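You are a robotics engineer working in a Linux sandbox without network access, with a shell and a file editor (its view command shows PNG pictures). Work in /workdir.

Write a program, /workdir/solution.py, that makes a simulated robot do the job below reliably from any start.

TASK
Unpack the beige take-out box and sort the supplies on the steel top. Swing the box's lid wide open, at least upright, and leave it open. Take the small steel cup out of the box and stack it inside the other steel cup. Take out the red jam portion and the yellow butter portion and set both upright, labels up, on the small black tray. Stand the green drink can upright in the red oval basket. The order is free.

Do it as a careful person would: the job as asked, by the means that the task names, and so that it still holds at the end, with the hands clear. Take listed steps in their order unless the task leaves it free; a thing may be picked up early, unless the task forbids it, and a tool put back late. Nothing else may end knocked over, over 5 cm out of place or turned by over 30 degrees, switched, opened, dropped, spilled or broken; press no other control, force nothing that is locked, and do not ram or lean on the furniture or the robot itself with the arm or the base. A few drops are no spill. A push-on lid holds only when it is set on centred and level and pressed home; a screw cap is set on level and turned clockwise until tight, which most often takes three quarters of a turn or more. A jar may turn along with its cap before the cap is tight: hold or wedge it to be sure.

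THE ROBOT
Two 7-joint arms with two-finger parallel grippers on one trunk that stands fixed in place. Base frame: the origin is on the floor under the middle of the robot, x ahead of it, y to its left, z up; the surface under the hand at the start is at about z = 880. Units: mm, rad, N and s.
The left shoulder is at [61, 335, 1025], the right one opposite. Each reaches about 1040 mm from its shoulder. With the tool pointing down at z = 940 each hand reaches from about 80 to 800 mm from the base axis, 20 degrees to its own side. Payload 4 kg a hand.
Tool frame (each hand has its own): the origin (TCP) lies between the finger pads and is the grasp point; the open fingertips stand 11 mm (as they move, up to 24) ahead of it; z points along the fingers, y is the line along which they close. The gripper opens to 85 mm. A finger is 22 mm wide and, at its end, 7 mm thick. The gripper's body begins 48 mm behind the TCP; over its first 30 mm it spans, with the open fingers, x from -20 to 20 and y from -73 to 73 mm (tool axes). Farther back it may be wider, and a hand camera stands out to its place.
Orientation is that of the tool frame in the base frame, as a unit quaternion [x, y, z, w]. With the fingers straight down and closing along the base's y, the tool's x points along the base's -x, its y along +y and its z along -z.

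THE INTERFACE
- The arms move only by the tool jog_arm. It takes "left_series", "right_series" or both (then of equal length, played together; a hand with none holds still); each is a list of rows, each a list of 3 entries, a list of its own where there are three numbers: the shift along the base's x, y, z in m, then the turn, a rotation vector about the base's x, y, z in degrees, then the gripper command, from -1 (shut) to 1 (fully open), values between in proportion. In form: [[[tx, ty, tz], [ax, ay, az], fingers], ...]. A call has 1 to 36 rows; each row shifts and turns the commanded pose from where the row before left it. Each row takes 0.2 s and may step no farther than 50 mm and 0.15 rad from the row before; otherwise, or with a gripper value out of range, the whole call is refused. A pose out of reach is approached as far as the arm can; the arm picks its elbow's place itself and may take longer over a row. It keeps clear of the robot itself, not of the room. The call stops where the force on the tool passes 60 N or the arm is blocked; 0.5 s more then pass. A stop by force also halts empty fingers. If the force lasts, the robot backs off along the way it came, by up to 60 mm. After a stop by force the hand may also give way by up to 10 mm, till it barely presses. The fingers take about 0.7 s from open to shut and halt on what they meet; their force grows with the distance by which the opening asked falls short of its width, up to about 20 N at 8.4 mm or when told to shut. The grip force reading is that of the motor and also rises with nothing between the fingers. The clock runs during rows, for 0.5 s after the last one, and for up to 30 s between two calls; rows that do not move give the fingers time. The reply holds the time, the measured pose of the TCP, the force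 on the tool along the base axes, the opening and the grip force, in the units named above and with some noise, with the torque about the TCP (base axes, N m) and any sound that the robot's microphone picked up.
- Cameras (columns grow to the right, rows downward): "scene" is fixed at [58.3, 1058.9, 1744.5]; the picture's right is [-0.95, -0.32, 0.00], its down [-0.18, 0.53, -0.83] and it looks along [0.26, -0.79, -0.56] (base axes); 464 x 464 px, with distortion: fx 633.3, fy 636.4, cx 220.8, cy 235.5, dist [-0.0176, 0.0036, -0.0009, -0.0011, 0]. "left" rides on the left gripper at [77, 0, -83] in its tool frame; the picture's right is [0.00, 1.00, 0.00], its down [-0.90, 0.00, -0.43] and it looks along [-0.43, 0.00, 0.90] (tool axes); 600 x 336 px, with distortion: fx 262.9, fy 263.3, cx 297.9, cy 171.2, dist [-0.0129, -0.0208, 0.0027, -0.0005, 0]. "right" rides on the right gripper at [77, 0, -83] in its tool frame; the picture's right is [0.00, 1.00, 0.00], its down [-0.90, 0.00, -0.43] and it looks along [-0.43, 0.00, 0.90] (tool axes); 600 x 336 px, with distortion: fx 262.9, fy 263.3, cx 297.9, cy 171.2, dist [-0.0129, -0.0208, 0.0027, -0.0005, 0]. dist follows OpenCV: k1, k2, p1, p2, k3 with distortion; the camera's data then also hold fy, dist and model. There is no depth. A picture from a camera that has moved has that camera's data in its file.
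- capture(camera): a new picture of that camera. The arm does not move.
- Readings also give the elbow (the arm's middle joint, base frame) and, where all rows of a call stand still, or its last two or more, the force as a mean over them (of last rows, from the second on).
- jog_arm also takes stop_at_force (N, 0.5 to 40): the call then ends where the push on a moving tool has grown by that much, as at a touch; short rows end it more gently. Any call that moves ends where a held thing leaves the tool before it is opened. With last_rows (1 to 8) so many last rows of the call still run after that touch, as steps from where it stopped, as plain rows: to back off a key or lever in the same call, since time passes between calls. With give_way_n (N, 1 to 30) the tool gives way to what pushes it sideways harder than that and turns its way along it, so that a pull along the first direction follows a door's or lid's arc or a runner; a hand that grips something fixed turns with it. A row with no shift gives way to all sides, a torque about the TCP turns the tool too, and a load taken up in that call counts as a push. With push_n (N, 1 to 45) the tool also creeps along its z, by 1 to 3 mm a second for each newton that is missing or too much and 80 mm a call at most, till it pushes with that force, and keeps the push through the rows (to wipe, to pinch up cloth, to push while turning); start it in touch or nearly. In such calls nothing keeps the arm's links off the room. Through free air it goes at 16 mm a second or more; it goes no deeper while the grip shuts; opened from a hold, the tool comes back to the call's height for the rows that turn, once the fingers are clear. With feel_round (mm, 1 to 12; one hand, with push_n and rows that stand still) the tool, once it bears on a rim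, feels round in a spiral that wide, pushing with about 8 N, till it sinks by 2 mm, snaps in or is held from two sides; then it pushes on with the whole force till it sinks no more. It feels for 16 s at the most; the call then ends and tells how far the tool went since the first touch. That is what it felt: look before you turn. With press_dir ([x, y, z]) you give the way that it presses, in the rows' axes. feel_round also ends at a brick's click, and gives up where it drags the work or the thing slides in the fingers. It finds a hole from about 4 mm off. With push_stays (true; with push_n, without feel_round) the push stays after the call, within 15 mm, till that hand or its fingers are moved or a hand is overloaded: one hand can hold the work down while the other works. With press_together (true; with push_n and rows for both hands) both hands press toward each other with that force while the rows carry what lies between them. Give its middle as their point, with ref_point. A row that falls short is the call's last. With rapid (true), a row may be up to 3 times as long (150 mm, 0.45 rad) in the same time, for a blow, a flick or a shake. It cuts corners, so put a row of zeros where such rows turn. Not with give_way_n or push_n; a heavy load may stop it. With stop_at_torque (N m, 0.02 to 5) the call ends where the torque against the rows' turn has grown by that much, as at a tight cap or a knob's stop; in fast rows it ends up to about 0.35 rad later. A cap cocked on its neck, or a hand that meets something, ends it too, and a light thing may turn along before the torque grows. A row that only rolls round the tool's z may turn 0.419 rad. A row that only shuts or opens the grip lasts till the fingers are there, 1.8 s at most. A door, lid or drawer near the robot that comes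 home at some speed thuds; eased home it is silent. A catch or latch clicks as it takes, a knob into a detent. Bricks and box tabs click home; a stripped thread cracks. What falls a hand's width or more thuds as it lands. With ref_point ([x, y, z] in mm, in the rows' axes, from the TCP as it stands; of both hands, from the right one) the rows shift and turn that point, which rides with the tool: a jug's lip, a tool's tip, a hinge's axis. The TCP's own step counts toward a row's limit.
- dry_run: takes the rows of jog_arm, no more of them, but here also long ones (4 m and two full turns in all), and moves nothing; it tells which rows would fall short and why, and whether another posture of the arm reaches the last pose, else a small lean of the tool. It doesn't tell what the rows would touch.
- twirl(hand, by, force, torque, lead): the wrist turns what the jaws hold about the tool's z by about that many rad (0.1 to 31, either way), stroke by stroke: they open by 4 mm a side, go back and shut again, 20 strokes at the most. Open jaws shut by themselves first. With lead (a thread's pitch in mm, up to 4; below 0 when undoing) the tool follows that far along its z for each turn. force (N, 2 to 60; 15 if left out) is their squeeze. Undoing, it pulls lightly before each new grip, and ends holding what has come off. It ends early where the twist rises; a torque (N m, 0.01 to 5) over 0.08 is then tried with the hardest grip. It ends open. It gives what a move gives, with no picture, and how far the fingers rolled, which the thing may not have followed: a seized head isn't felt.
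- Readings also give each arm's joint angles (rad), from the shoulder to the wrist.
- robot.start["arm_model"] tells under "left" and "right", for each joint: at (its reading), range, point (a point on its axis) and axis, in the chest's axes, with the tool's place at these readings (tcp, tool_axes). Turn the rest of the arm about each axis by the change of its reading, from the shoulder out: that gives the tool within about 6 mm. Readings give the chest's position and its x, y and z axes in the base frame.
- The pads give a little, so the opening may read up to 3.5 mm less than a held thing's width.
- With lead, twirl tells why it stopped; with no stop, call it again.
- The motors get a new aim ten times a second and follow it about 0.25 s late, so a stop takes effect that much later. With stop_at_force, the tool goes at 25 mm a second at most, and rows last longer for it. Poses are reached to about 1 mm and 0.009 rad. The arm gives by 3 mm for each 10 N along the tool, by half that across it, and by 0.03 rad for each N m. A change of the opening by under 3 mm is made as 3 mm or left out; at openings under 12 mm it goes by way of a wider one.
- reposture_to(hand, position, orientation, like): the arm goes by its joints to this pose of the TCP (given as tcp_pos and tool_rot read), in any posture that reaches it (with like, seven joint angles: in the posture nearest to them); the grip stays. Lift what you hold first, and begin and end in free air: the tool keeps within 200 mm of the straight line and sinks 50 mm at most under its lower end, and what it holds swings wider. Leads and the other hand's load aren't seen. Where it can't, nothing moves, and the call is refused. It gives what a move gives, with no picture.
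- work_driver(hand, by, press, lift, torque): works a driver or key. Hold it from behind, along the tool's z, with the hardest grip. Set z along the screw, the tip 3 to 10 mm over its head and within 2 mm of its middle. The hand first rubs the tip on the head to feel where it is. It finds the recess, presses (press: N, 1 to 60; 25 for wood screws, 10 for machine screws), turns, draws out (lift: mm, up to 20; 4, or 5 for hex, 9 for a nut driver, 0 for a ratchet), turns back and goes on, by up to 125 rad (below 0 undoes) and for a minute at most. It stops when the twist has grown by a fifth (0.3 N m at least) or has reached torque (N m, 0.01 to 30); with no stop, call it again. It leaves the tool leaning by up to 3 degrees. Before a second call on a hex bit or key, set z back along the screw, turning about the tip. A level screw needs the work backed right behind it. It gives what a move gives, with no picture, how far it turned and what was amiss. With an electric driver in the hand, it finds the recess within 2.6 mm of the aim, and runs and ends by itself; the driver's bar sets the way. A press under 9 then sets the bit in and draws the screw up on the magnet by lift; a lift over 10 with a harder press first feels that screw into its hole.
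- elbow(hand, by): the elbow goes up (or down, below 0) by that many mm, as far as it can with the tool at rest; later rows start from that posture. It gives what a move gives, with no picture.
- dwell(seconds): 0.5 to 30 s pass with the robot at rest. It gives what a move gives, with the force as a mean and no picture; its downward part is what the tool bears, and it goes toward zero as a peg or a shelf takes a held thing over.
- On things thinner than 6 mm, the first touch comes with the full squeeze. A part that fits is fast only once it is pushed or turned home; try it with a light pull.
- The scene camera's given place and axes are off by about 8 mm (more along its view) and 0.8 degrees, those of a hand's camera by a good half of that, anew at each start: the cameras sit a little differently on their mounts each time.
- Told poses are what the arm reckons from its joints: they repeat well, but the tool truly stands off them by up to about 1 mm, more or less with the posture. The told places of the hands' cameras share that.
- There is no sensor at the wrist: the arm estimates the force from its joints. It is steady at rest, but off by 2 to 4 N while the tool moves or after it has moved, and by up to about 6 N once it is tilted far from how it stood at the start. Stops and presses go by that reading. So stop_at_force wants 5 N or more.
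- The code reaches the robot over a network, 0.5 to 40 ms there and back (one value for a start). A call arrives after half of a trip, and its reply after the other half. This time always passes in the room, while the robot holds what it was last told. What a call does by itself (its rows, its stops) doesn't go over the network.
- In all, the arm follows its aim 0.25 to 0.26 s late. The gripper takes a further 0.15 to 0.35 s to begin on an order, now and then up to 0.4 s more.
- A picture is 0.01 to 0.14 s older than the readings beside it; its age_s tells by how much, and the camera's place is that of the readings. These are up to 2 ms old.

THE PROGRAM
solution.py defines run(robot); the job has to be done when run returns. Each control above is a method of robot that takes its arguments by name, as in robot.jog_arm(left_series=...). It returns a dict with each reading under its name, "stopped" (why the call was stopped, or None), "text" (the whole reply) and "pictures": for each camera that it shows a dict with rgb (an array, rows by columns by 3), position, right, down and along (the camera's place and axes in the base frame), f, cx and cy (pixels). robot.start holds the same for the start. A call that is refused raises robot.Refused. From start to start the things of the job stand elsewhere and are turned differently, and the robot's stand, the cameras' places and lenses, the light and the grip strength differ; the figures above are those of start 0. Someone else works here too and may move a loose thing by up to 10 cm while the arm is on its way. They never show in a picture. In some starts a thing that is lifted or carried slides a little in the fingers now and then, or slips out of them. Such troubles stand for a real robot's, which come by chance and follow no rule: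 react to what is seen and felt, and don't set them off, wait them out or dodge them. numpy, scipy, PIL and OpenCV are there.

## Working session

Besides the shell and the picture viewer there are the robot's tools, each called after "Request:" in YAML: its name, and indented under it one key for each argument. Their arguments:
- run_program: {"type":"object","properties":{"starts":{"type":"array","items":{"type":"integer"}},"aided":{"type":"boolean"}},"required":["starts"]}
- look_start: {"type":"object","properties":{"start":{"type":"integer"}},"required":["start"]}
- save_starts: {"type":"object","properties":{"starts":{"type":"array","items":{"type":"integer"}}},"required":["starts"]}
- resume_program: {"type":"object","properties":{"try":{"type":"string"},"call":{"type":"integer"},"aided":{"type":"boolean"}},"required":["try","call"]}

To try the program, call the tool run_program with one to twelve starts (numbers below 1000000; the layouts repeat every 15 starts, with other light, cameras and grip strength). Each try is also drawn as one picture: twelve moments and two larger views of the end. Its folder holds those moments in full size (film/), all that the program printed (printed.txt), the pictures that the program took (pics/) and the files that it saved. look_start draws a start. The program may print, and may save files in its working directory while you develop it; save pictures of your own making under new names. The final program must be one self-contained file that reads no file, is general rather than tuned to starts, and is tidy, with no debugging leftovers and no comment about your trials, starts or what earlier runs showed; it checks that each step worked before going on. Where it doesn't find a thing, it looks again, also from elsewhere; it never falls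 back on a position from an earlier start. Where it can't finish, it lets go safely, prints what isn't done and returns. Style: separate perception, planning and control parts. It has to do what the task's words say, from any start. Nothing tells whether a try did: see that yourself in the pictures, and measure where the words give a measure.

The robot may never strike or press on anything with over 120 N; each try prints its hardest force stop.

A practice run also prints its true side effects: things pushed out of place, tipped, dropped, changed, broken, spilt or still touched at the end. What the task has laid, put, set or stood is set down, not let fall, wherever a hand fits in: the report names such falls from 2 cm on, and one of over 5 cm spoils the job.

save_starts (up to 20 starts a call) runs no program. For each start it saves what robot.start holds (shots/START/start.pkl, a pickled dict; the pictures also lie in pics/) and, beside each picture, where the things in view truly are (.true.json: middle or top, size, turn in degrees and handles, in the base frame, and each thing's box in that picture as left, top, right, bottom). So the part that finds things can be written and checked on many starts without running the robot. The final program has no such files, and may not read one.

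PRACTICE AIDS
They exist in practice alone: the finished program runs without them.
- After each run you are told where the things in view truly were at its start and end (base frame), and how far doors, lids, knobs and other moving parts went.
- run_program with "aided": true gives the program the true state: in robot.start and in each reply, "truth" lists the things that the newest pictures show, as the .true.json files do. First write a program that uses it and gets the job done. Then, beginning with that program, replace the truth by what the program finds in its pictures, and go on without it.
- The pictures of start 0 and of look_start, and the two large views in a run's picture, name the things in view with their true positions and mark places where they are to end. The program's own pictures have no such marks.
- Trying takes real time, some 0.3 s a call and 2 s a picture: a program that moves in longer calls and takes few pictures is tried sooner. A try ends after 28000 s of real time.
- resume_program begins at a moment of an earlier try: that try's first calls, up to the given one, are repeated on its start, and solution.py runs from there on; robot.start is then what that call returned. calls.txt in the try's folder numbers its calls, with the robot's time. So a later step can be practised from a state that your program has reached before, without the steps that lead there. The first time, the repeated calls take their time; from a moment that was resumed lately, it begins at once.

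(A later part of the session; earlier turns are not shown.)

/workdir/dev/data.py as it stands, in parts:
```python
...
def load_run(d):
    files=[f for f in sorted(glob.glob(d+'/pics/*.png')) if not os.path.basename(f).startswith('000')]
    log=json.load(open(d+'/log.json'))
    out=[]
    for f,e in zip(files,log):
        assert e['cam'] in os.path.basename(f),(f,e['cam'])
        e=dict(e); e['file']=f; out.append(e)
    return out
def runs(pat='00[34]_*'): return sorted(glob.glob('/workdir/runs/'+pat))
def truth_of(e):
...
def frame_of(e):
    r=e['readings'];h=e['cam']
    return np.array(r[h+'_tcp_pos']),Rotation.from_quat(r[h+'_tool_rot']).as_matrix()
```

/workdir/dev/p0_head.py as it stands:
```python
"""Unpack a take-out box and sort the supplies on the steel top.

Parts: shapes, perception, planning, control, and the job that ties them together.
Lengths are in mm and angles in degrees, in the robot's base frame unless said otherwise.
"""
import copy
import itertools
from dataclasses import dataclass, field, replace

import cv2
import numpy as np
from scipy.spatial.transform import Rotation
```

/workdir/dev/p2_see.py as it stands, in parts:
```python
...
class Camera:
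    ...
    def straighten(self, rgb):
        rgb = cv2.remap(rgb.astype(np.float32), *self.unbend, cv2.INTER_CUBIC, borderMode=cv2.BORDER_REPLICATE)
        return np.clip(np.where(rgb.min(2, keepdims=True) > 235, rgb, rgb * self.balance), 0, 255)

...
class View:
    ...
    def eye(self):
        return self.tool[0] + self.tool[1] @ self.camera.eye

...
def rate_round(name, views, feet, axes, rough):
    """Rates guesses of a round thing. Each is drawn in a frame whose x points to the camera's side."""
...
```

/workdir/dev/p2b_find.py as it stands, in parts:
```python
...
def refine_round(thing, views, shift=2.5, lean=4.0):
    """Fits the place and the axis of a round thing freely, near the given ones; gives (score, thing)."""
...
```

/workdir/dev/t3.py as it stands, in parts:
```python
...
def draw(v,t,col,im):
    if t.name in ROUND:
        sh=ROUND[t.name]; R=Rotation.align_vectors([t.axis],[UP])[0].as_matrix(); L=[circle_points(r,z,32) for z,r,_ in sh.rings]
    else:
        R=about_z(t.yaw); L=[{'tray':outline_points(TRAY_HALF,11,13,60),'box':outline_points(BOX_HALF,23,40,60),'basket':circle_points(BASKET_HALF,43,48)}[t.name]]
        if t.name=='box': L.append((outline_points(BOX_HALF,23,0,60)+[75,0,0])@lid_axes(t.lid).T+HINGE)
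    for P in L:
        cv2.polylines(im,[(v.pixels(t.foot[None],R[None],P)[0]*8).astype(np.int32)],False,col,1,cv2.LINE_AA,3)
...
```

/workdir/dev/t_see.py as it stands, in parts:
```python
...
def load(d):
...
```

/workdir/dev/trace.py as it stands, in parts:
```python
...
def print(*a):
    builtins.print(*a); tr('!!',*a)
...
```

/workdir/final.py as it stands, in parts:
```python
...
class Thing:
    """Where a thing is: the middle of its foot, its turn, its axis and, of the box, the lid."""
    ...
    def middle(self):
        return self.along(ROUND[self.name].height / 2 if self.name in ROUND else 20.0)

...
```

View /workdir/runs/006_start25/film.png

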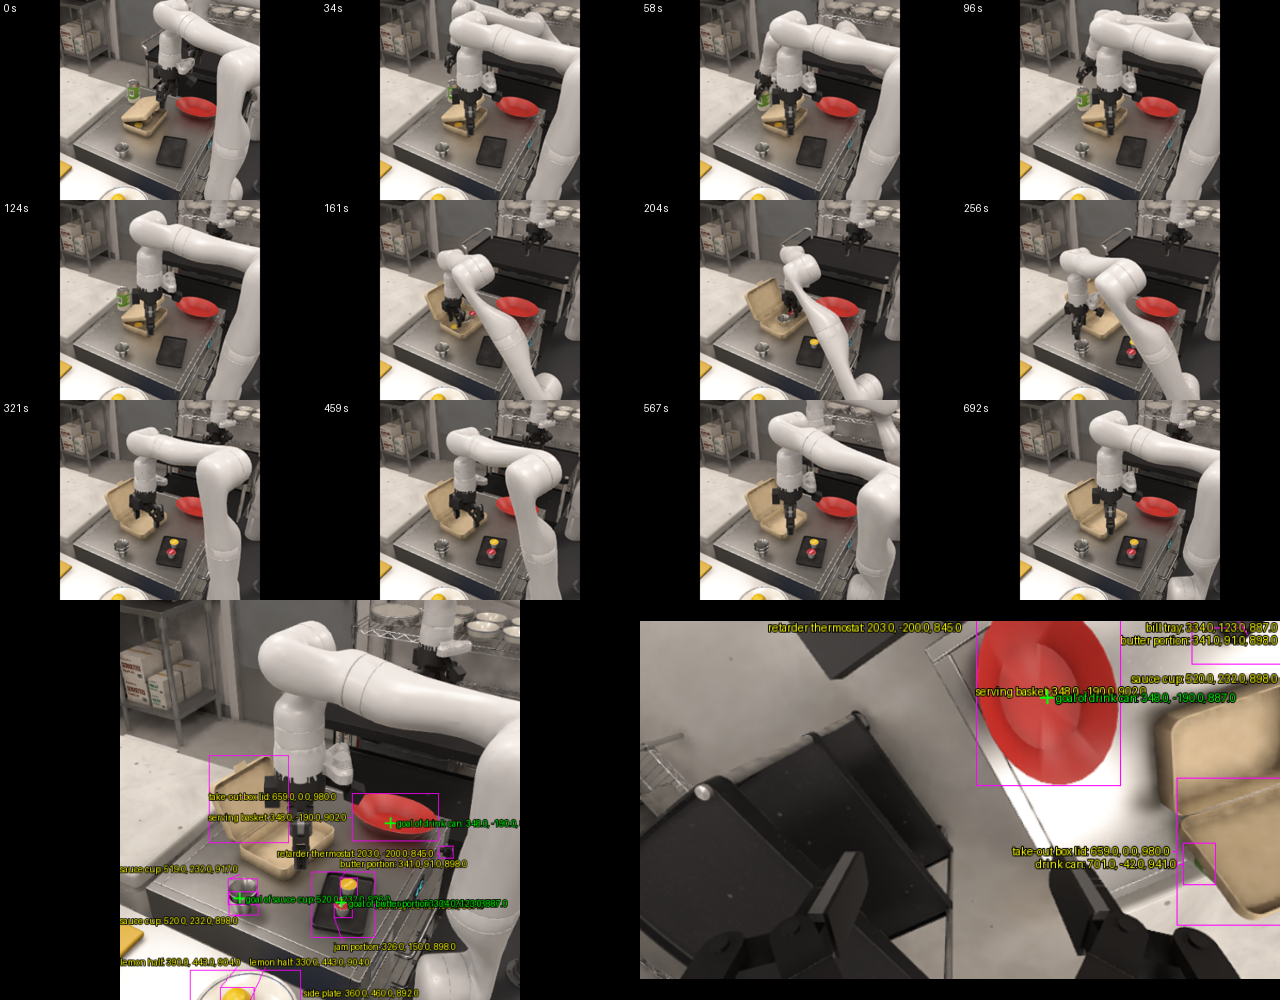

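```bash
cd /workdir/runs; grep -n "" 006_start23/trace.txt | sed -n 14,110p | cut -c1-200
```

```text
14:    find tray ok 1.13 [283.0, 14.0, 880.0] 7 0 err [-1.0, -0.7] tilt 0
15:    find other cup ok 0.83 [314.0, 252.0, 880.0] 0 0 err [-1.4, 0.3, 0.5] tilt 0
16:STEP can 12
17:    plan ('right', 85.0, [653.0, -189.0, 974.0, -20.0, 5.0], [419.0, -190.0, 978.0, -20.0, 5.0], 4)
18:  t 29.3 right 7 [643, -185, 1088, -20, 5] F [-0.9, -1.0, -2.6] w 85.2  
19: look 5 right transfer/approach
20:    find box ok 0.49 [611.0, 2.0, 880.0] 1 22 err [0.7, 1.9] tilt 0 lid -2.6
21:    find can ok 0.94 [653.0, -188.0, 880.0] 0 0 err [0.2, 0.6, 0.0] tilt 0
22:    plan ('right', 85.0, [653.0, -188.0, 974.0, -20.0, 5.0], [419.0, -190.0, 978.0, -20.0, 5.0], 4)
23:  t 31.9 right 2 [647, -186, 1051, -20, 5] F [-1.2, -1.8, -0.4] w 85.2  
24: look 6 right transfer/approach
25:    find box ok 0.43 [611.0, 2.0, 880.0] 0 21 err [1.0, 2.2] tilt 0 lid -3.7
26:    find can ok 0.95 [653.0, -188.0, 880.0] 0 0 err [0.5, 0.5, 0.0] tilt 0
27:    plan ('right', 85.0, [653.0, -188.0, 974.0, -20.0, 5.0], [419.0, -190.0, 978.0, -20.0, 5.0], 4)
28:  t 34.4 right 1 [649, -187, 1031, -20, 5] F [-1.0, -0.6, 1.4] w 85.2  
29: look 7 right transfer/approach
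30:    find box NO 0.39 [611.0, 2.0, 880.0] 0 22 err [1.4, 2.2] tilt 0 lid -2.9
31:    find can ok 0.99 [653.0, -188.0, 880.0] 0 0 err [0.4, 0.8, 0.0] tilt 0
32:    plan ('right', 85.0, [653.0, -188.0, 974.0, -20.0, 5.0], [419.0, -190.0, 978.0, -20.0, 5.0], 4)
33:  t 36.8 right 1 [649, -187, 1027, -20, 5] F [-1.4, -0.7, 0.5] w 85.2  
34:  t 40.1 right 14 [653, -188, 974, -20, 5] F [0.6, -0.8, 1.0] w 85.2  
35:  t 42.0 right 1 [653, -188, 974, -20, 5] F [0.8, -0.9, 0.5] w 64.8  
36:  t 46.3 right 18 [389, -179, 1010, -20, 5] F [-1.1, -1.5, -2.7] w 64.8  
37: look 8 right transfer/deliver
38:    fit can 0.82 [401.0, -180.0, 922.0] lean 7 err [4.8, 1.4, 6.6] tilt 0
39:    find basket ok 0.8 [420.0, -189.0, 880.0] 0 0 err [-0.2, 1.0] tilt 0
40:  t 48.6 right 2 [419, -189, 1000, -20, -2] F [-0.8, -0.2, -3.7] w 64.8  
41: look 9 right transfer/deliver
42:    fit can 0.84 [422.0, -185.0, 911.0] lean 2 err [6.0, 1.1, 5.2] tilt 7
43:    find basket ok 0.77 [420.0, -189.0, 880.0] 0 0 err [0.1, 0.7] tilt 0
44:  t 50.6 right 1 [419, -189, 998, -20, -2] F [-0.9, -0.7, -3.5] w 64.8  
45:  t 53.4 right 16 [419, -189, 981, -20, -1] F [0.0, -1.5, -2.6] w 64.8 STOP stopped in row 11 (right hand): the force on the tool changed by as mu 
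46:  t 54.5 right 8 [419, -188, 982, -20, -2] F [-1.3, -1.2, -3.3] w 64.8 STOP stopped in row 3 (right hand): the force on the tool changed by as muc 
47:  t 55.6 right 3 [418, -189, 1004, -20, -2] F [-1.5, 0.0, -4.6] w 64.8  
48:  t 56.4 right 1 [399, -182, 1006, -20, -1] F [-0.1, -2.2, -5.5] w 64.8  
49: look 10 right transfer/deliver
50:    fit can 0.83 [402.0, -178.0, 916.0] lean 2 err [4.9, 1.2, 5.4] tilt 6
51:    find basket ok 0.79 [420.0, -189.0, 880.0] 0 0 err [-0.2, 0.6] tilt 0
52:  t 58.5 right 1 [418, -190, 1001, -20, -2] F [-1.1, -1.8, -3.7] w 64.8  
53: look 11 right transfer/deliver
54:    fit can 0.83 [418.0, -195.0, 914.0] lean 2 err [3.0, -3.1, 7.2] tilt 7
55:    find basket ok 0.78 [420.0, -189.0, 880.0] 1 0 err [0.1, 0.9] tilt 0
56:  t 60.6 right 1 [420, -189, 995, -20, -3] F [-0.6, 0.0, -3.1] w 64.8  
57:  t 63.1 right 16 [420, -189, 982, -20, -3] F [-1.7, -1.5, -1.6] w 64.8 STOP stopped in row 10 (right hand): the force on the tool changed by as mu 
58:  t 64.3 right 9 [420, -189, 982, -20, -3] F [-1.8, -1.9, -1.8] w 64.8 STOP stopped in row 3 (right hand): the force on the tool changed by as muc 
59:  t 65.4 right 3 [420, -189, 1003, -20, -3] F [0.7, -0.8, -4.7] w 64.8  
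60:  t 66.2 right 1 [400, -182, 1002, -20, -3] F [-1.2, -0.8, -2.7] w 64.8  
61: look 12 right transfer/deliver
62:    fit can 0.82 [400.0, -179.0, 914.0] lean 1 err [4.8, 0.9, 5.6] tilt 8
63:    find basket ok 0.79 [420.0, -189.0, 880.0] 0 0 err [-0.1, 0.7] tilt 0
64:  t 68.3 right 1 [419, -189, 1001, -20, -2] F [-0.4, 0.3, -3.5] w 64.8  
65: look 13 right transfer/deliver
66:    fit can 0.83 [419.0, -195.0, 914.0] lean 3 err [3.8, -3.8, 7.1] tilt 7
67:    find basket ok 0.77 [421.0, -189.0, 880.0] 1 0 err [0.8, 1.0] tilt 0
68:  t 70.3 right 1 [421, -188, 994, -20, -3] F [-0.6, -0.5, -4.5] w 64.8  
69:  t 72.8 right 16 [421, -189, 982, -20, -3] F [-0.4, -1.7, -3.2] w 64.8 STOP stopped in row 10 (right hand): the force on the tool changed by as mu 
70:  t 74.0 right 10 [421, -189, 982, -20, -3] F [0.1, -1.5, -2.5] w 64.8 STOP stopped in row 3 (right hand): the force on the tool changed by as muc 
71:  t 75.1 right 3 [420, -189, 1003, -20, -3] F [-0.1, -0.2, -4.4] w 64.8  
72:  t 75.8 right 1 [401, -183, 1002, -20, -3] F [0.1, -1.3, -3.8] w 64.8  
73: look 14 right transfer/deliver
74:    fit can 0.83 [402.0, -178.0, 914.0] lean 2 err [5.1, 1.3, 5.7] tilt 8
75:    find basket ok 0.79 [420.0, -189.0, 880.0] 0 0 err [0.2, 0.7] tilt 0
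76:  t 77.8 right 1 [419, -189, 1000, -20, -2] F [0.7, -0.9, -3.8] w 64.8  
77: look 15 right transfer/deliver
78:    fit can 0.82 [418.0, -195.0, 913.0] lean 2 err [3.6, -3.1, 7.1] tilt 7
79:    find basket ok 0.77 [420.0, -189.0, 880.0] 1 0 err [0.5, 1.1] tilt 0
80:  t 79.7 right 1 [421, -189, 996, -20, -2] F [-2.3, -1.8, -3.3] w 64.8  
81:  t 82.2 right 16 [421, -189, 982, -20, -3] F [-0.2, -2.6, -2.1] w 64.8 STOP stopped in row 10 (right hand): the force on the tool changed by as mu 
82:  t 83.3 right 9 [421, -189, 982, -20, -3] F [-0.5, -2.4, -1.8] w 64.8 STOP stopped in row 3 (right hand): the force on the tool changed by as muc 
83:  t 84.4 right 3 [421, -189, 1003, -20, -3] F [-0.4, -0.6, -5.7] w 64.8  
84:  t 85.1 right 1 [399, -181, 1003, -20, -2] F [-0.7, 0.6, -3.9] w 64.8  
85: look 16 right transfer/deliver
86:    fit can 0.65 [400.0, -183.0, 915.0] lean 1 err [4.3, -1.0, 7.0] tilt 7
87:    find basket ok 0.79 [420.0, -189.0, 880.0] 0 0 err [0.0, 1.0] tilt 0
88:  t 87.1 right 1 [420, -190, 999, -20, -3] F [-0.5, -0.4, -4.9] w 64.8  
89: look 17 right transfer/deliver
90:    fit can 0.83 [418.0, -194.0, 913.0] lean 2 err [3.1, -4.1, 7.7] tilt 7
91:    find basket ok 0.76 [421.0, -189.0, 880.0] 0 0 err [0.7, 0.7] tilt 0
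92:  t 89.0 right 1 [421, -189, 995, -20, -3] F [-1.0, -2.5, -4.6] w 64.8  
93:  t 91.4 right 16 [420, -190, 982, -20, -2] F [-2.0, -0.6, -2.8] w 64.8 STOP stopped in row 10 (right hand): the force on the tool changed by as mu 
94:  t 92.6 right 9 [421, -189, 982, -20, -3] F [-0.1, -1.5, -1.3] w 64.8 STOP stopped in row 3 (right hand): the force on the tool changed by as muc 
95:  t 93.7 right 3 [420, -190, 1003, -20, -3] F [-1.2, -0.1, -3.4] w 64.8  
96:!! the can could not be set down
97:  t 98.7 right 22 [653, -188, 1015, -110, -2] F [-1.5, -1.0, -2.7] w 63.9  
98:  t 102.5 right 19 [654, -187, 978, -110, -2] F [-1.7, -1.1, -2.8] w 63.9 STOP stopped in row 16 (right hand): the force on the tool changed by as mu 
99:  t 103.6 right 1 [654, -188, 978, -110, -2] F [-1.0, -1.3, -0.2] w 74.7  
100:  t 105.5 right 7 [652, -192, 1083, -110, -2] F [0.2, -2.3, -0.5] w 74.4  
101:STEP can 17
102:  t 106.7 right 1 [652, -192, 1083, -110, -2] F [0.3, -2.0, 0.0] w 85.2  
103:  t 109.6 right 12 [639, -178, 1098, -30, 10] F [-0.9, 0.1, -0.8] w 85.2  
104: look 18 right transfer/locate/look_at
105:    find can ok 1.01 [657.0, -178.0, 880.0] 0 0 err [0.5, 0.6, 0.0] tilt 0
106:    plan ('right', 85.0, [657.0, -178.0, 974.0, -20.0, 5.0], [421.0, -189.0, 978.0, -20.0, 5.0], 5)
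107:  t 112.2 right 2 [647, -174, 1089, -20, 5] F [-0.7, -0.7, -0.4] w 85.2  
108: look 19 right transfer/approach
109:    find box ok 0.47 [611.0, 2.0, 880.0] 0 20 err [1.3, 1.8] tilt 0 lid -4.6
110:    find can ok 0.98 [657.0, -178.0, 880.0] 0 0 err [0.2, 0.6, 0.0] tilt 0
```

```bash
cd /workdir/runs; for s in 22 31; do echo == $s; grep -v "^  t " 006_start$s/trace.txt | awk '/STEP butter/{p=1} p' | grep -v "look \|find box\|find tray\|fit \|other cup" | head -42| cut -c1-170; done
```

```text
== 22
STEP butter 19
    plan ('left', 54.0, [694.0, 67.0, 917.0, 110.0, -10.0], [421.0, 85.0, 917.0, 110.0, -10.0], 23)
    find cup ok 0.75 [694.0, -1.0, 884.0] 0 0 err [0.3, -0.9, 0.5] tilt 0
    find butter ok 0.9 [695.0, 65.0, 884.0] 0 0 err [0.8, -0.9, -0.1] tilt 0
    plan ('left', 54.0, [694.0, 66.0, 917.0, 110.0, -10.0], [421.0, 85.0, 917.0, 110.0, -10.0], 22)
    find cup ok 0.73 [695.0, -1.0, 884.0] 0 0 err [0.5, -1.1, 0.5] tilt 0
    find butter ok 0.94 [725.0, 67.0, 884.0] 0 0 err [1.0, -0.9, -0.1] tilt 0
    plan ('left', 47.0, [724.0, 70.0, 917.0, 110.0, -30.0], [420.0, 87.0, 917.0, 100.0, -30.0], 101)
!! there is too little room round the butter
STEP jam 24
    plan ('right', 54.0, [695.0, -68.0, 917.0, -110.0, -10.0], [421.0, 83.0, 917.0, -110.0, -10.0], 25)
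    find cup ok 0.69 [694.0, 0.0, 884.0] 0 0 err [0.0, 0.0, 0.5] tilt 0
    find jam ok 0.94 [694.0, -66.0, 884.0] 0 0 err [0.3, -0.0, -0.1] tilt 0
    plan ('right', 54.0, [694.0, -67.0, 917.0, -110.0, -10.0], [421.0, 83.0, 917.0, -110.0, -10.0], 25)
    find cup ok 0.71 [694.0, 0.0, 884.0] 0 0 err [-0.2, 0.1, 0.5] tilt 0
    find jam ok 0.93 [694.0, -66.0, 884.0] 0 0 err [0.1, -0.1, -0.1] tilt 0
    plan ('right', 54.0, [694.0, -67.0, 917.0, -110.0, -10.0], [421.0, 83.0, 917.0, -110.0, -10.0], 25)
    find cup ok 0.68 [694.0, 0.0, 884.0] 0 0 err [-0.2, 0.3, 0.5] tilt 0
    find jam ok 0.88 [694.0, -66.0, 884.0] 0 0 err [0.1, -0.1, -0.1] tilt 0
    plan ('right', 54.0, [694.0, -67.0, 917.0, -110.0, -10.0], [421.0, 83.0, 917.0, -110.0, -10.0], 25)
    find jam ok 0.94 [422.0, 86.0, 884.0] 0 0 err [0.4, 0.0, -0.1] tilt 0
STEP cup 30
    plan ('left', 80.0, [692.0, 0.0, 926.0, 10.0, 15.0], [480.0, 238.0, 941.0, 10.0, 15.0], 15)
    find butter ok 0.9 [725.0, 68.0, 884.0] 0 0 err [0.7, 0.0, -0.1] tilt 0
    find cup ok 0.67 [694.0, -1.0, 884.0] 0 0 err [0.1, -0.9, 0.5] tilt 0
    plan ('left', 80.0, [693.0, -1.0, 926.0, 10.0, 15.0], [480.0, 238.0, 941.0, 10.0, 15.0], 15)
    find cup ok 0.66 [693.0, -1.0, 884.0] 0 0 err [-0.6, -1.0, 0.5] tilt 0
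    plan ('left', 80.0, [692.0, -1.0, 926.0, 10.0, 15.0], [480.0, 238.0, 941.0, 10.0, 15.0], 14)
    find cup ok 0.68 [693.0, -1.0, 884.0] 0 0 err [-0.6, -0.9, 0.5] tilt 0
    plan ('left', 80.0, [692.0, -1.0, 926.0, 10.0, 15.0], [480.0, 238.0, 941.0, 10.0, 15.0], 14)
    find cup ok 0.57 [481.0, 238.0, 899.0] 0 0 err [0.1, -0.5, -1.5] tilt 1
STEP butter 36
    plan ('left', 47.0, [724.0, 70.0, 917.0, 110.0, -20.0], [412.0, 28.0, 917.0, 100.0, -20.0], 87)
    find butter ok 0.97 [725.0, 68.0, 884.0] 0 0 err [0.8, -0.4, -0.1] tilt 0
    plan ('left', 47.0, [723.0, 72.0, 924.0, 110.0, -20.0], [411.0, 30.0, 924.0, 110.0, -20.0], 87)
    find butter ok 0.96 [725.0, 68.0, 884.0] 0 0 err [1.1, -0.2, -0.1] tilt 0
    plan ('left', 47.0, [723.0, 73.0, 923.0, 110.0, -25.0], [412.0, 31.0, 923.0, 100.0, -25.0], 102)
    find butter ok 0.96 [725.0, 68.0, 884.0] 0 0 err [1.0, -0.2, -0.1] tilt 0
    plan ('left', 47.0, [723.0, 73.0, 923.0, 110.0, -25.0], [412.0, 31.0, 923.0, 100.0, -25.0], 95)
    find butter ok 0.96 [725.0, 68.0, 884.0] 0 0 err [1.1, -0.0, -0.1] tilt 0
    plan ('left', 47.0, [723.0, 73.0, 923.0, 110.0, -25.0], [412.0, 31.0, 923.0, 100.0, -25.0], 95)
    find butter ok 0.98 [413.0, 23.0, 884.0] 0 0 err [1.0, -0.3, -0.1] tilt 0
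== 31
STEP butter 16
    plan ('left', 54.0, [560.0, 115.0, 918.0, 80.0, 0.0], [363.0, 73.0, 918.0, 80.0, -0.0], 13)
    find cup ok 0.79 [562.0, 49.0, 884.0] 0 0 err [0.3, -1.2, 0.5] tilt 0
    find butter ok 0.9 [562.0, 115.0, 884.0] 0 0 err [0.2, -0.8, -0.1] tilt 0
    plan ('left', 54.0, [562.0, 115.0, 918.0, 80.0, 0.0], [363.0, 73.0, 918.0, 80.0, -0.0], 13)
    find cup ok 0.71 [562.0, 49.0, 884.0] 0 0 err [-0.1, -1.1, 0.5] tilt 0
    find butter ok 0.78 [592.0, 117.0, 884.0] 0 0 err [0.3, -1.3, -0.1] tilt 0
    plan ('left', 54.0, [588.0, 111.0, 923.0, 55.0, 10.0], [359.0, 68.0, 923.0, 50.0, 10.0], 78)
!! there is too little room round the butter
STEP jam 24
    plan ('left', 54.0, [561.0, -18.0, 918.0, 80.0, 0.0], [363.0, 73.0, 918.0, 80.0, -0.0], 16)
    find butter ok 0.72 [592.0, 118.0, 884.0] 0 0 err [0.0, 0.1, -0.1] tilt 0
    find cup ok 0.7 [562.0, 50.0, 884.0] 0 0 err [-0.0, -0.4, 0.5] tilt 0
    find jam ok 0.88 [562.0, -17.0, 884.0] 0 0 err [-0.3, -0.6, -0.1] tilt 0
    plan ('left', 54.0, [562.0, -17.0, 918.0, 80.0, 0.0], [363.0, 73.0, 918.0, 80.0, -0.0], 16)
    find cup ok 0.58 [562.0, 49.0, 884.0] 0 0 err [0.3, -1.1, 0.5] tilt 0
    find jam ok 0.84 [562.0, -16.0, 884.0] 0 0 err [0.2, -0.1, -0.1] tilt 0
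    plan ('left', 54.0, [562.0, -16.0, 918.0, 80.0, 0.0], [363.0, 73.0, 918.0, 80.0, -0.0], 16)
    find jam ok 0.8 [562.0, -16.0, 884.0] 0 0 err [0.1, -0.2, -0.1] tilt 0
    plan ('left', 54.0, [562.0, -16.0, 918.0, 80.0, 0.0], [363.0, 73.0, 918.0, 80.0, -0.0], 16)
    find jam ok 0.81 [368.0, 70.0, 884.0] 0 0 err [0.6, -0.9, -0.1] tilt 0
STEP cup 31
    plan ('left', 80.0, [562.0, 49.0, 927.0, 30.0, 0.0], [460.0, 224.0, 942.0, 30.0, -0.0], 3)
    find butter ok 0.85 [592.0, 117.0, 884.0] 0 0 err [-0.3, -1.3, -0.1] tilt 0
    find cup ok 0.7 [561.0, 49.0, 884.0] 0 0 err [-0.9, -1.2, 0.5] tilt 0
    plan ('left', 80.0, [561.0, 49.0, 927.0, 30.0, 0.0], [460.0, 224.0, 942.0, 30.0, -0.0], 3)
    find butter ok 0.81 [592.0, 117.0, 884.0] 0 0 err [0.4, -0.9, -0.1] tilt 0
    find cup ok 0.64 [563.0, 50.0, 884.0] 0 0 err [1.0, -0.1, 0.5] tilt 0
    plan ('left', 80.0, [563.0, 50.0, 927.0, 30.0, 0.0], [460.0, 224.0, 942.0, 30.0, -0.0], 3)
    find butter ok 0.85 [592.0, 117.0, 884.0] 0 0 err [0.4, -0.5, -0.1] tilt 0
    find cup ok 0.58 [563.0, 50.0, 884.0] 0 0 err [0.9, 0.1, 0.5] tilt 0
    plan ('left', 80.0, [563.0, 50.0, 927.0, 30.0, 0.0], [460.0, 224.0, 942.0, 30.0, -0.0], 3)
    find cup ok 0.83 [463.0, 223.0, 899.0] 0 0 err [-0.6, -1.8, 0.5] tilt 1
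STEP butter 38
    plan ('left', 54.0, [587.0, 109.0, 921.0, 60.0, 25.0], [300.0, 73.0, 921.0, 40.0, 25.0], 83)
    find cup ok 0.64 [463.0, 223.0, 880.0] 0 0 err [-1.3, -2.3, 0.5] tilt 0
    find butter ok 0.81 [592.0, 117.0, 884.0] 0 0 err [0.2, -1.5, -0.1] tilt 0
    plan ('left', 54.0, [588.0, 109.0, 923.0, 60.0, 15.0], [301.0, 74.0, 923.0, 40.0, 15.0], 75)
    find cup NO 0.29 [457.0, 265.0, 880.0] 0 0 err [-7.2, 40.0, 0.5] tilt 0
    find butter ok 0.81 [592.0, 117.0, 884.0] 0 0 err [0.3, -1.1, -0.1] tilt 0
    plan ('left', 54.0, [588.0, 110.0, 923.0, 60.0, 15.0], [301.0, 74.0, 923.0, 40.0, 15.0], 69)
    find cup NO 0.27 [454.0, 274.0, 880.0] 0 0 err [-10.3, 49.4, 0.5] tilt 0
```

```bash
cd /workdir; cat dev/data.py dev/t_see.py dev/t3.py; ls runs/006_start23/pics | head -30; grep -n "" runs/006_start23/trace.txt | sed -n 111,150p | cut -c1-200
```

```text
import json,glob,os,sys,pickle
import numpy as np, cv2
from scipy.spatial.transform import Rotation
def load_pic(f):
    p=json.load(open(f.replace('.png','.json')))
    p={k:(np.array(v) if isinstance(v,list) else v) for k,v in p.items()}
    p['rgb']=cv2.imread(f)[:,:,::-1].copy(); p['file']=f
    return p
def load_run(d):
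    files=[f for f in sorted(glob.glob(d+'/pics/*.png')) if not os.path.basename(f).startswith('000')]
    log=json.load(open(d+'/log.json'))
    out=[]
    for f,e in zip(files,log):
        assert e['cam'] in os.path.basename(f),(f,e['cam'])
        e=dict(e); e['file']=f; out.append(e)
    return out
def runs(pat='00[34]_*'): return sorted(glob.glob('/workdir/runs/'+pat))
def truth_of(e):
    T={}
    tr=e['truth']; prep=[t for t in tr if t['name']=='sauce cup prep']
    N={'jam portion':'jam','butter portion':'butter','drink can':'can','bill tray':'tray','serving basket':'basket','take-out box':'box','take-out box lid':'lid'}
    for t in tr:
        if t['name'] in N: T[N[t['name']]]=t
        if t['name']=='sauce cup':
            T['other cup' if t['foot_top_z'][0]<=881 else 'cup']=t
    return T
def frame_of(e):
    r=e['readings'];h=e['cam']
    return np.array(r[h+'_tcp_pos']),Rotation.from_quat(r[h+'_tool_rot']).as_matrix()
from data import *
import time
for p in('p0_head.py','p1_shapes.py','p2_see.py','p2b_find.py'): exec(compile(open('/workdir/dev/'+p).read(),p,'exec'))
CAM=np.array([77.1,0,-82.4]); _t=np.radians(25.48); AX=np.array([[0,1,0],[-np.cos(_t),0,-np.sin(_t)],[-np.sin(_t),0,np.cos(_t)]]).T
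def tool_of(p):
    A=np.stack([p['right'],p['down'],p['along']],1); R=A@AX.T
    u,_,vt=np.linalg.svd(R); R=u@vt
    return p['position']-R@CAM,R
def things_of(e):
    T=truth_of(e); out={}
    for n,t in T.items():
        if n=='lid':
            p=np.array(t['pivot']); ax=t['axis']; yaw=np.degrees(np.arctan2(-ax[0],ax[1]))
            out['box']=Thing('box',p-about_z(yaw)@[75,0,40],yaw,lid=t['now'])
        elif n!='box': out[n]=Thing(n,np.array([*t['centre'][:2],t['foot_top_z'][0]],float),t['yaw'])
    return out
def load(d):
    cams={}; out=[]
    L=load_run(d)
    for h in HANDS:
        p=load_pic(f'{d}/pics/000_{h}.png'); cams[h]=Camera(p,tool_of(p)); v=View(cams[h],p['rgb'],tool_of(p),85.); cams[h].learn_mount(v.sharp_edges); v.p=p
        out.append((v,'survey',{}))
    for e in L:
        if e['cam']=='scene': continue
        p=load_pic(e['file']); w=e['readings'][e['cam']+'_width']
        v=View(cams[e['cam']],p['rgb'],tool_of(p),w); v.p=p
        if w>84.5 and cams[e['cam']].finger_pictures<6: cams[e['cam']].learn_mount(v.sharp_edges)
        out.append((v,e['tag'],things_of(e)))
    return out
from t_see import *
flat=lambda xy: np.full(len(xy),TOP_Z)
def draw(v,t,col,im):
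    if t.name in ROUND:
        sh=ROUND[t.name]; R=Rotation.align_vectors([t.axis],[UP])[0].as_matrix(); L=[circle_points(r,z,32) for z,r,_ in sh.rings]
    else:
        R=about_z(t.yaw); L=[{'tray':outline_points(TRAY_HALF,11,13,60),'box':outline_points(BOX_HALF,23,40,60),'basket':circle_points(BASKET_HALF,43,48)}[t.name]]
        if t.name=='box': L.append((outline_points(BOX_HALF,23,0,60)+[75,0,0])@lid_axes(t.lid).T+HINGE)
    for P in L:
        cv2.polylines(im,[(v.pixels(t.foot[None],R[None],P)[0]*8).astype(np.int32)],False,col,1,cv2.LINE_AA,3)
if __name__=='__main__':
  rows=[]
  for d in ('004_start1','004_start4','004_start7','004_start2'):
    L=load('/workdir/runs/'+d); vs=[v for v,tag,T in L if tag=='survey']
    ims=[v.camera.straighten(v.p['rgb']).astype(np.uint8).copy() for v in vs]
    for n in('tray','other cup'):
        r=find_standing(n,vs,WORK_AREA,flat,(-90,90),[25.,70,115])
        print(d,n,[(round(s,2),np.round(t.foot[:2]).tolist(),round(t.yaw)) for s,t in r])
        for k,(s,t) in enumerate(r[:3]):
            for v,im in zip(vs,ims): draw(v,t,[(0,255,0),(255,0,255),(0,200,255)][k],im)
    rows.append(np.hstack([ims[0],ims[2],ims[5]]))
  cv2.imwrite('/tmp/m.png',np.vstack(rows)[:,:,::-1])
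000_left.json
000_left.png
000_right.json
000_right.png
000_scene.json
000_scene.png
004_left.json
004_left.png
008_left.json
008_left.png
013_right.json
013_right.png
016_right.json
016_right.png
020_right.json
020_right.png
023_right.json
023_right.png
027_right.json
027_right.png
035_right.json
035_right.png
038_right.json
038_right.png
046_right.json
046_right.png
050_right.json
050_right.png
058_right.json
058_right.png
111:    plan ('right', 85.0, [657.0, -178.0, 974.0, -20.0, 5.0], [421.0, -189.0, 978.0, -20.0, 5.0], 5)
112:  t 115.1 right 2 [651, -176, 1051, -20, 5] F [-0.8, -1.5, -1.0] w 85.2  
113: look 20 right transfer/approach
114:    find box ok 0.44 [612.0, 2.0, 880.0] 0 21 err [1.9, 1.8] tilt 0 lid -3.6
115:    find can ok 1.0 [657.0, -178.0, 880.0] 0 0 err [0.3, 0.6, 0.0] tilt 0
116:    plan ('right', 85.0, [657.0, -178.0, 974.0, -20.0, 5.0], [421.0, -189.0, 978.0, -20.0, 5.0], 5)
117:  t 117.7 right 1 [653, -177, 1031, -20, 5] F [-0.6, -1.6, 0.0] w 85.2  
118: look 21 right transfer/approach
119:    find box NO 0.39 [612.0, 2.0, 880.0] 0 19 err [1.6, 2.3] tilt 0 lid -5.4
120:    find can ok 1.03 [658.0, -178.0, 880.0] 0 0 err [0.5, 0.8, 0.0] tilt 0
121:    plan ('right', 85.0, [657.0, -178.0, 974.0, -20.0, 5.0], [421.0, -189.0, 978.0, -20.0, 5.0], 5)
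122:  t 120.2 right 1 [654, -177, 1027, -20, 5] F [-0.7, -2.0, -0.4] w 85.2  
123:  t 123.5 right 14 [657, -178, 975, -20, 5] F [-0.4, -1.6, -1.2] w 85.2  
124:  t 125.3 right 1 [657, -178, 975, -20, 5] F [-1.8, -1.1, -0.1] w 63.6  
125:  t 128.1 right 18 [533, -178, 1035, -20, 5] F [-0.3, 0.0, -0.9] w 13.2 STOP stopped in row 10 (right hand): the held thing left the tool; the comm 
126:!! the can slipped out of the fingers
127:  t 129.6 right 5 [528, -177, 1095, -20, 5] F [-0.5, -1.7, -0.7] w 0.0  
128:STEP can 21
129:  t 131.3 right 1 [528, -177, 1095, -20, 5] F [-0.3, -2.0, -0.2] w 85.2  
130:  t 132.3 right 2 [541, -183, 1088, -30, 0] F [-1.1, -2.0, -0.4] w 85.2  
131: look 22 right transfer/locate/look_at
132:    find can ok 1.08 [593.0, -178.0, 880.0] 0 0 err [0.6, 0.8, 0.0] tilt 0
133:    plan ('right', 85.0, [593.0, -178.0, 974.0, -20.0, 0.0], [421.0, -189.0, 978.0, -20.0, -0.0], 2)
134:  t 134.8 right 2 [593, -178, 1088, -20, 0] F [0.4, -0.9, -0.3] w 85.2  
135: look 23 right transfer/approach
136:    find box ok 0.58 [611.0, 1.0, 880.0] 0 23 err [0.6, 1.2] tilt 0 lid -1.2
137:    find can ok 0.84 [592.0, -178.0, 880.0] 0 0 err [-0.2, 0.5, 0.0] tilt 0
138:    plan ('right', 85.0, [592.0, -178.0, 974.0, -20.0, 0.0], [421.0, -189.0, 978.0, -20.0, -0.0], 3)
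139:  t 137.5 right 2 [592, -178, 1052, -20, 0] F [-2.2, -1.4, 0.2] w 85.2  
140: look 24 right transfer/approach
141:    find box ok 0.54 [612.0, 2.0, 880.0] 0 23 err [1.6, 1.5] tilt 0 lid -1.3
142:    find can ok 0.9 [592.0, -178.0, 880.0] 0 0 err [-0.0, 0.8, 0.0] tilt 0
143:    plan ('right', 85.0, [592.0, -178.0, 974.0, -20.0, 0.0], [421.0, -189.0, 978.0, -20.0, -0.0], 3)
144:  t 140.0 right 1 [592, -179, 1031, -20, 0] F [-2.3, -0.8, 0.1] w 85.2  
145: look 25 right transfer/approach
146:    find box ok 0.53 [611.0, 3.0, 880.0] 0 22 err [1.4, 2.6] tilt 0 lid -2.2
147:    find can ok 0.95 [592.0, -178.0, 880.0] 0 0 err [0.0, 0.8, 0.0] tilt 0
148:    plan ('right', 85.0, [592.0, -178.0, 974.0, -20.0, 0.0], [421.0, -189.0, 978.0, -20.0, -0.0], 2)
149:  t 142.5 right 1 [592, -178, 1028, -20, 0] F [-1.1, -0.2, 0.0] w 85.2  
150:  t 145.9 right 14 [592, -178, 974, -20, 0] F [-1.9, -0.3, 0.1] w 85.2  
```

```bash
cd /workdir; cat > dev/t7.py <<'E'
from t3 import *
import sys
d='/workdir/runs/'+sys.argv[1]; L=load(d); log=load_run(d)
ims=[]
for k in map(int,sys.argv[2:]):
    v,tag,T=L[k+1]; e=log[k-1]
    held=Thing(e['held'][0],np.array(e['held'][1]),axis=np.array(e['held'][2]))
    g=Thing(held.name,v.tool[0]+v.tool[1]@held.foot,axis=v.tool[1]@held.axis)
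    s,f=refine_round(g,[v],4.,5.)
    t=truth_of(e)[held.name]
    print(k,tag,'guess',g.middle.round(1),round(g.lean,1),round(float(rate_round(g.name,[v],g.foot[None],g.axis[None],False)[0]),2),'fit',f.middle.round(1),round(f.lean,1),round(s,2),'true',t['centre'],t['tilt'], v.camera.eye.round(1))
    im=cv2.resize(v.camera.straighten(v.p['rgb']).astype(np.uint8),None,fx=1,fy=1).copy(); im0=im.copy()
    draw(v,g,(255,0,255),im); draw(v,f,(0,255,255),im)
    ims.append(np.hstack([im0[100:,150:450],im[100:,150:450]]))
cv2.imwrite('/tmp/m.png',cv2.resize(np.vstack(ims),None,fx=2,fy=2,interpolation=cv2.INTER_CUBIC)[:,:,::-1])
E
cd dev; python3 t7.py 006_start23 8 9
```

```text
8 transfer/deliver guess [ 389.1 -179.6  976.8] 0.3 0.77 fit [ 393.5 -178.7  982.6] 6.7 0.82 true [389.0, -180.0, 976.0] 0 [ 73.    4.  -79.4]
9 transfer/deliver guess [ 420.1 -189.   972.8] 0.4 0.64 fit [ 421.  -186.9  972.4] 2.0 0.84 true [415.0, -188.0, 967.0] 7 [ 73.    4.  -79.4]
```

View /tmp/m.png

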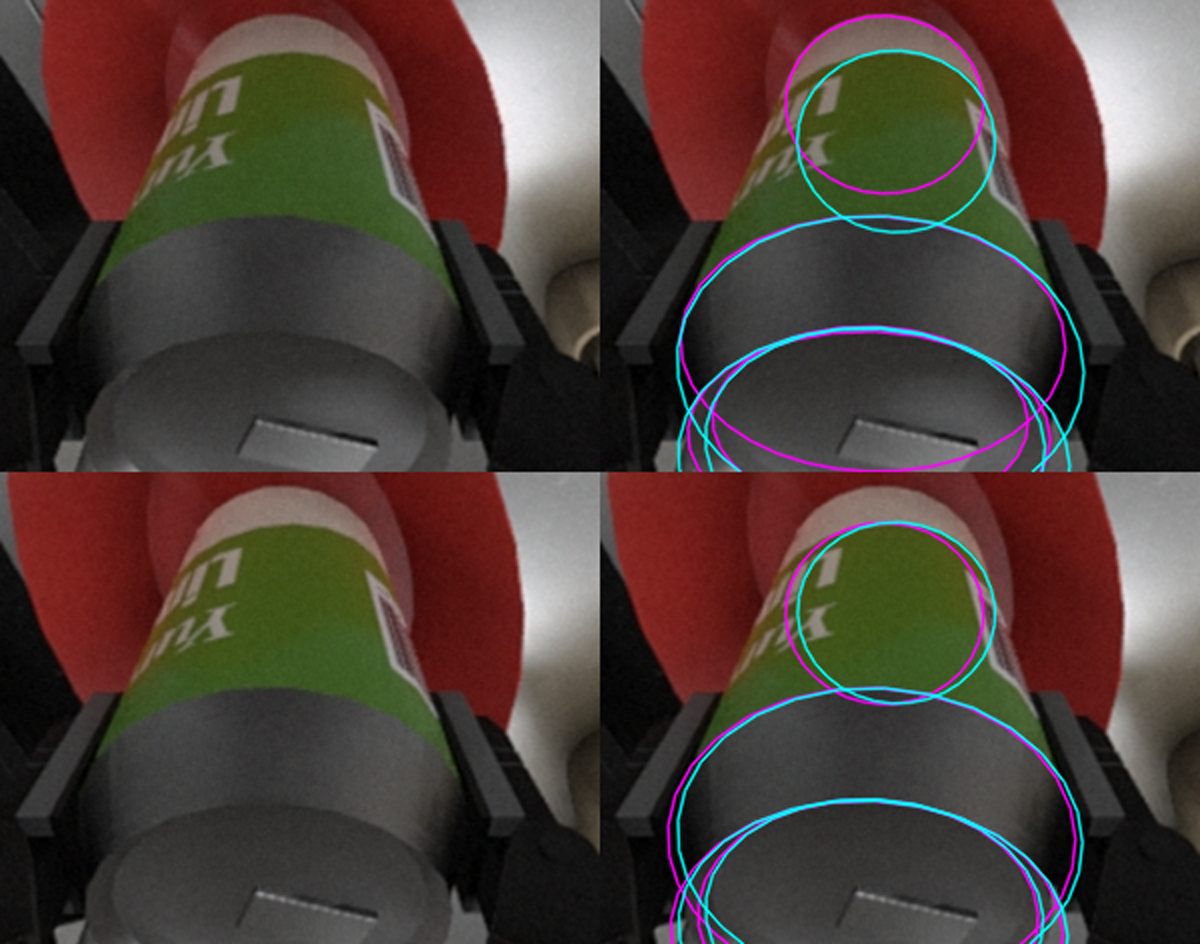

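```bash
cd /workdir; grep -il "slipp\|left the tool" runs/*/*.txt | sed 's/\/[a-z]*.txt//' | sort -u; cat > dev/t8.py <<'E'
from t_see import *
for d in runs('00[5-9]_*')+runs('01*'):
    last=None; out=[]
    for e in load_run(d):
        if not e.get('held'): last=None; continue
        n=e['held'][0]; p,R=frame_of(e)
        c=[t for t in e['truth'] if t['name']=={'can':'drink can','cup':'sauce cup'}.get(n,n+' portion')]
        if not c: continue
        t=min(c,key=lambda t:np.linalg.norm(np.array(t['centre'])-p))
        m=(np.array(t['centre'])-p)@R
        h=Thing(n,np.array(e['held'][1]),axis=np.array(e['held'][2]))
        if last is None: last=h.middle; lean0=np.degrees(np.arccos(abs((R@h.axis)[2])))
        dd=m-last
        if np.linalg.norm(dd)>2.5 or (t['tilt']>2): out.append(f"{n} {dd.round(0).tolist()} tilt{t['tilt']}")
    print(os.path.basename(d),' | '.join(out)[:330])
E
cd dev; python3 t8.py
```

```text
runs/004_start3
runs/004_start7
runs/006_start23
005_start20 jam [-2.0, 0.0, 1.0] tilt5
005_start21 
006_start22 
006_start23 can [1.0, -1.0, 0.0] tilt7 | can [-0.0, -0.0, 0.0] tilt6 | can [-0.0, -1.0, 0.0] tilt7 | can [-0.0, -0.0, -0.0] tilt8 | can [0.0, -1.0, -0.0] tilt7 | can [-0.0, -1.0, 0.0] tilt8 | can [0.0, -1.0, 0.0] tilt7 | can [0.0, -1.0, 0.0] tilt7 | can [-0.0, 0.0, 1.0] tilt7
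006_start24 butter [-1.0, 1.0, 4.0] tilt0 | butter [-1.0, 0.0, 4.0] tilt1
006_start25 jam [-0.0, -1.0, 5.0] tilt0 | jam [-1.0, -1.0, 6.0] tilt1
006_start26 butter [0.0, -1.0, 1.0] tilt6
006_start27 butter [-1.0, 0.0, 1.0] tilt7 | jam [0.0, 1.0, 1.0] tilt4
006_start28 
006_start29 
006_start30 butter [1.0, 0.0, 4.0] tilt0 | butter [1.0, -0.0, 4.0] tilt2 | jam [0.0, 0.0, 4.0] tilt0 | cup [1.0, -1.0, -1.0] tilt4 | cup [1.0, -1.0, -0.0] tilt4
006_start31 
006_start32 can [2.0, -1.0, 6.0] tilt0 | can [1.0, 0.0, 6.0] tilt0 | jam [-1.0, -0.0, 11.0] tilt1 | jam [-1.0, 0.0, 12.0] tilt2 | cup [0.0, 1.0, -1.0] tilt3
006_start33 jam [-1.0, -0.0, 1.0] tilt5
```

```bash
cd /workdir; grep -i "slipp\|left the tool" runs/004_start[37]/*.txt | cut -c1-200; ls runs/004_start3; grep -v "look " runs/006_start32/trace.txt | awk '/STEP jam/{p=1} /STEP cup/{p=0} p' | tail -22 | cut -c1-170
```

```text
runs/004_start3/printed.txt:SLIP can stopped in row 10 (right hand): the held thing left the tool; the commanded pose is now the measured one
runs/004_start3/trace.txt:  t 24.8 right 18 pos [639, -229, 1028, -20, 20] F [1.4, 0.8, 0.2] w 0.0 g 10.1 q [0.3, 0.5, 0.0, 1.3, 0.2, 1.0, 2.4] STOP stopped in row 10 (right hand): the held thing left
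runs/004_start7/printed.txt:SLIP butter stopped in row 3 (left hand): the held thing left the tool; the commanded pose is now the measured one
runs/004_start7/trace.txt:  t 66.2 left 17 pos [650, 77, 988, 110, -10] F [-0.6, -0.5, -0.1] w 0.0 g 26.5 q [0.4, 0.8, 0.1, 0.9, -0.2, 1.4, 1.0] STOP stopped in row 3 (left hand): the held thing left 
calls.txt
film
film.png
log.json
pics
printed.txt
solution.py
trace.txt
    find jam ok 0.89 [666.0, -66.0, 884.0] 0 0 err [-0.4, 0.2, -0.1] tilt 0
    plan ('right', 54.0, [666.0, -66.0, 917.0, -100.0, -5.0], [328.0, 62.0, 917.0, -100.0, -5.0], 21)
  t 136.6 right 1 [665, -69, 947, -100, -5] F [0.2, 1.2, 0.7] w 54.4  
    find box ok 0.52 [666.0, -1.0, 880.0] 0 118 err [0.1, -0.5] tilt 0 lid 2.7
    find cup ok 0.68 [666.0, 0.0, 884.0] 0 0 err [0.2, 0.1, 0.5] tilt 0
    find jam ok 0.87 [666.0, -66.0, 884.0] 0 0 err [-0.1, -0.3, -0.1] tilt 0
    plan ('right', 54.0, [666.0, -67.0, 917.0, -100.0, -5.0], [328.0, 62.0, 917.0, -100.0, -5.0], 21)
  t 139.4 right 1 [665, -69, 943, -100, -5] F [0.2, 1.0, 0.7] w 54.4  
  t 141.3 right 7 [666, -67, 917, -100, -5] F [-0.2, 1.3, 0.3] w 54.4  
  t 143.1 right 1 [665, -67, 918, -100, -5] F [-1.1, 0.7, 0.2] w 37.2  
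  t 148.4 right 21 [326, 42, 949, -100, -5] F [-2.4, 0.9, 0.0] w 37.2  
    fit jam 0.88 [326.0, 42.0, 903.0] lean 2 err [-0.4, -1.1, -1.5] tilt 1
    find tray ok 1.0 [334.0, 35.0, 880.0] -80 0 err [-0.0, 0.5] tilt 0
  t 150.7 right 2 [328, 64, 958, -100, -5] F [-4.3, 0.8, -0.8] w 37.2  
    fit jam 0.86 [328.0, 63.0, 912.0] lean 1 err [-0.8, -1.8, -1.4] tilt 2
    find tray ok 0.96 [334.0, 35.0, 880.0] -80 0 err [-0.3, 0.8] tilt 0
  t 152.8 right 1 [328, 66, 955, -100, -5] F [-3.3, 0.9, -0.8] w 37.2  
  t 156.6 right 16 [329, 65, 929, -100, -4] F [-0.2, 0.5, 1.2] w 37.2 STOP stopped in row 16 (right hand): the force on the tool changed by as mu 
  t 157.7 right 1 [329, 65, 929, -100, -4] F [-0.2, 0.6, 0.4] w 54.4  
  t 159.4 right 6 [328, 59, 1006, -100, -4] F [-2.2, -0.7, -0.4] w 54.4  
    find jam ok 0.95 [328.0, 66.0, 884.0] 0 0 err [-0.5, -0.2, -0.1] tilt 0
    find tray ok 1.02 [333.0, 34.0, 880.0] -80 0 err [-0.8, 0.4] tilt 0
```

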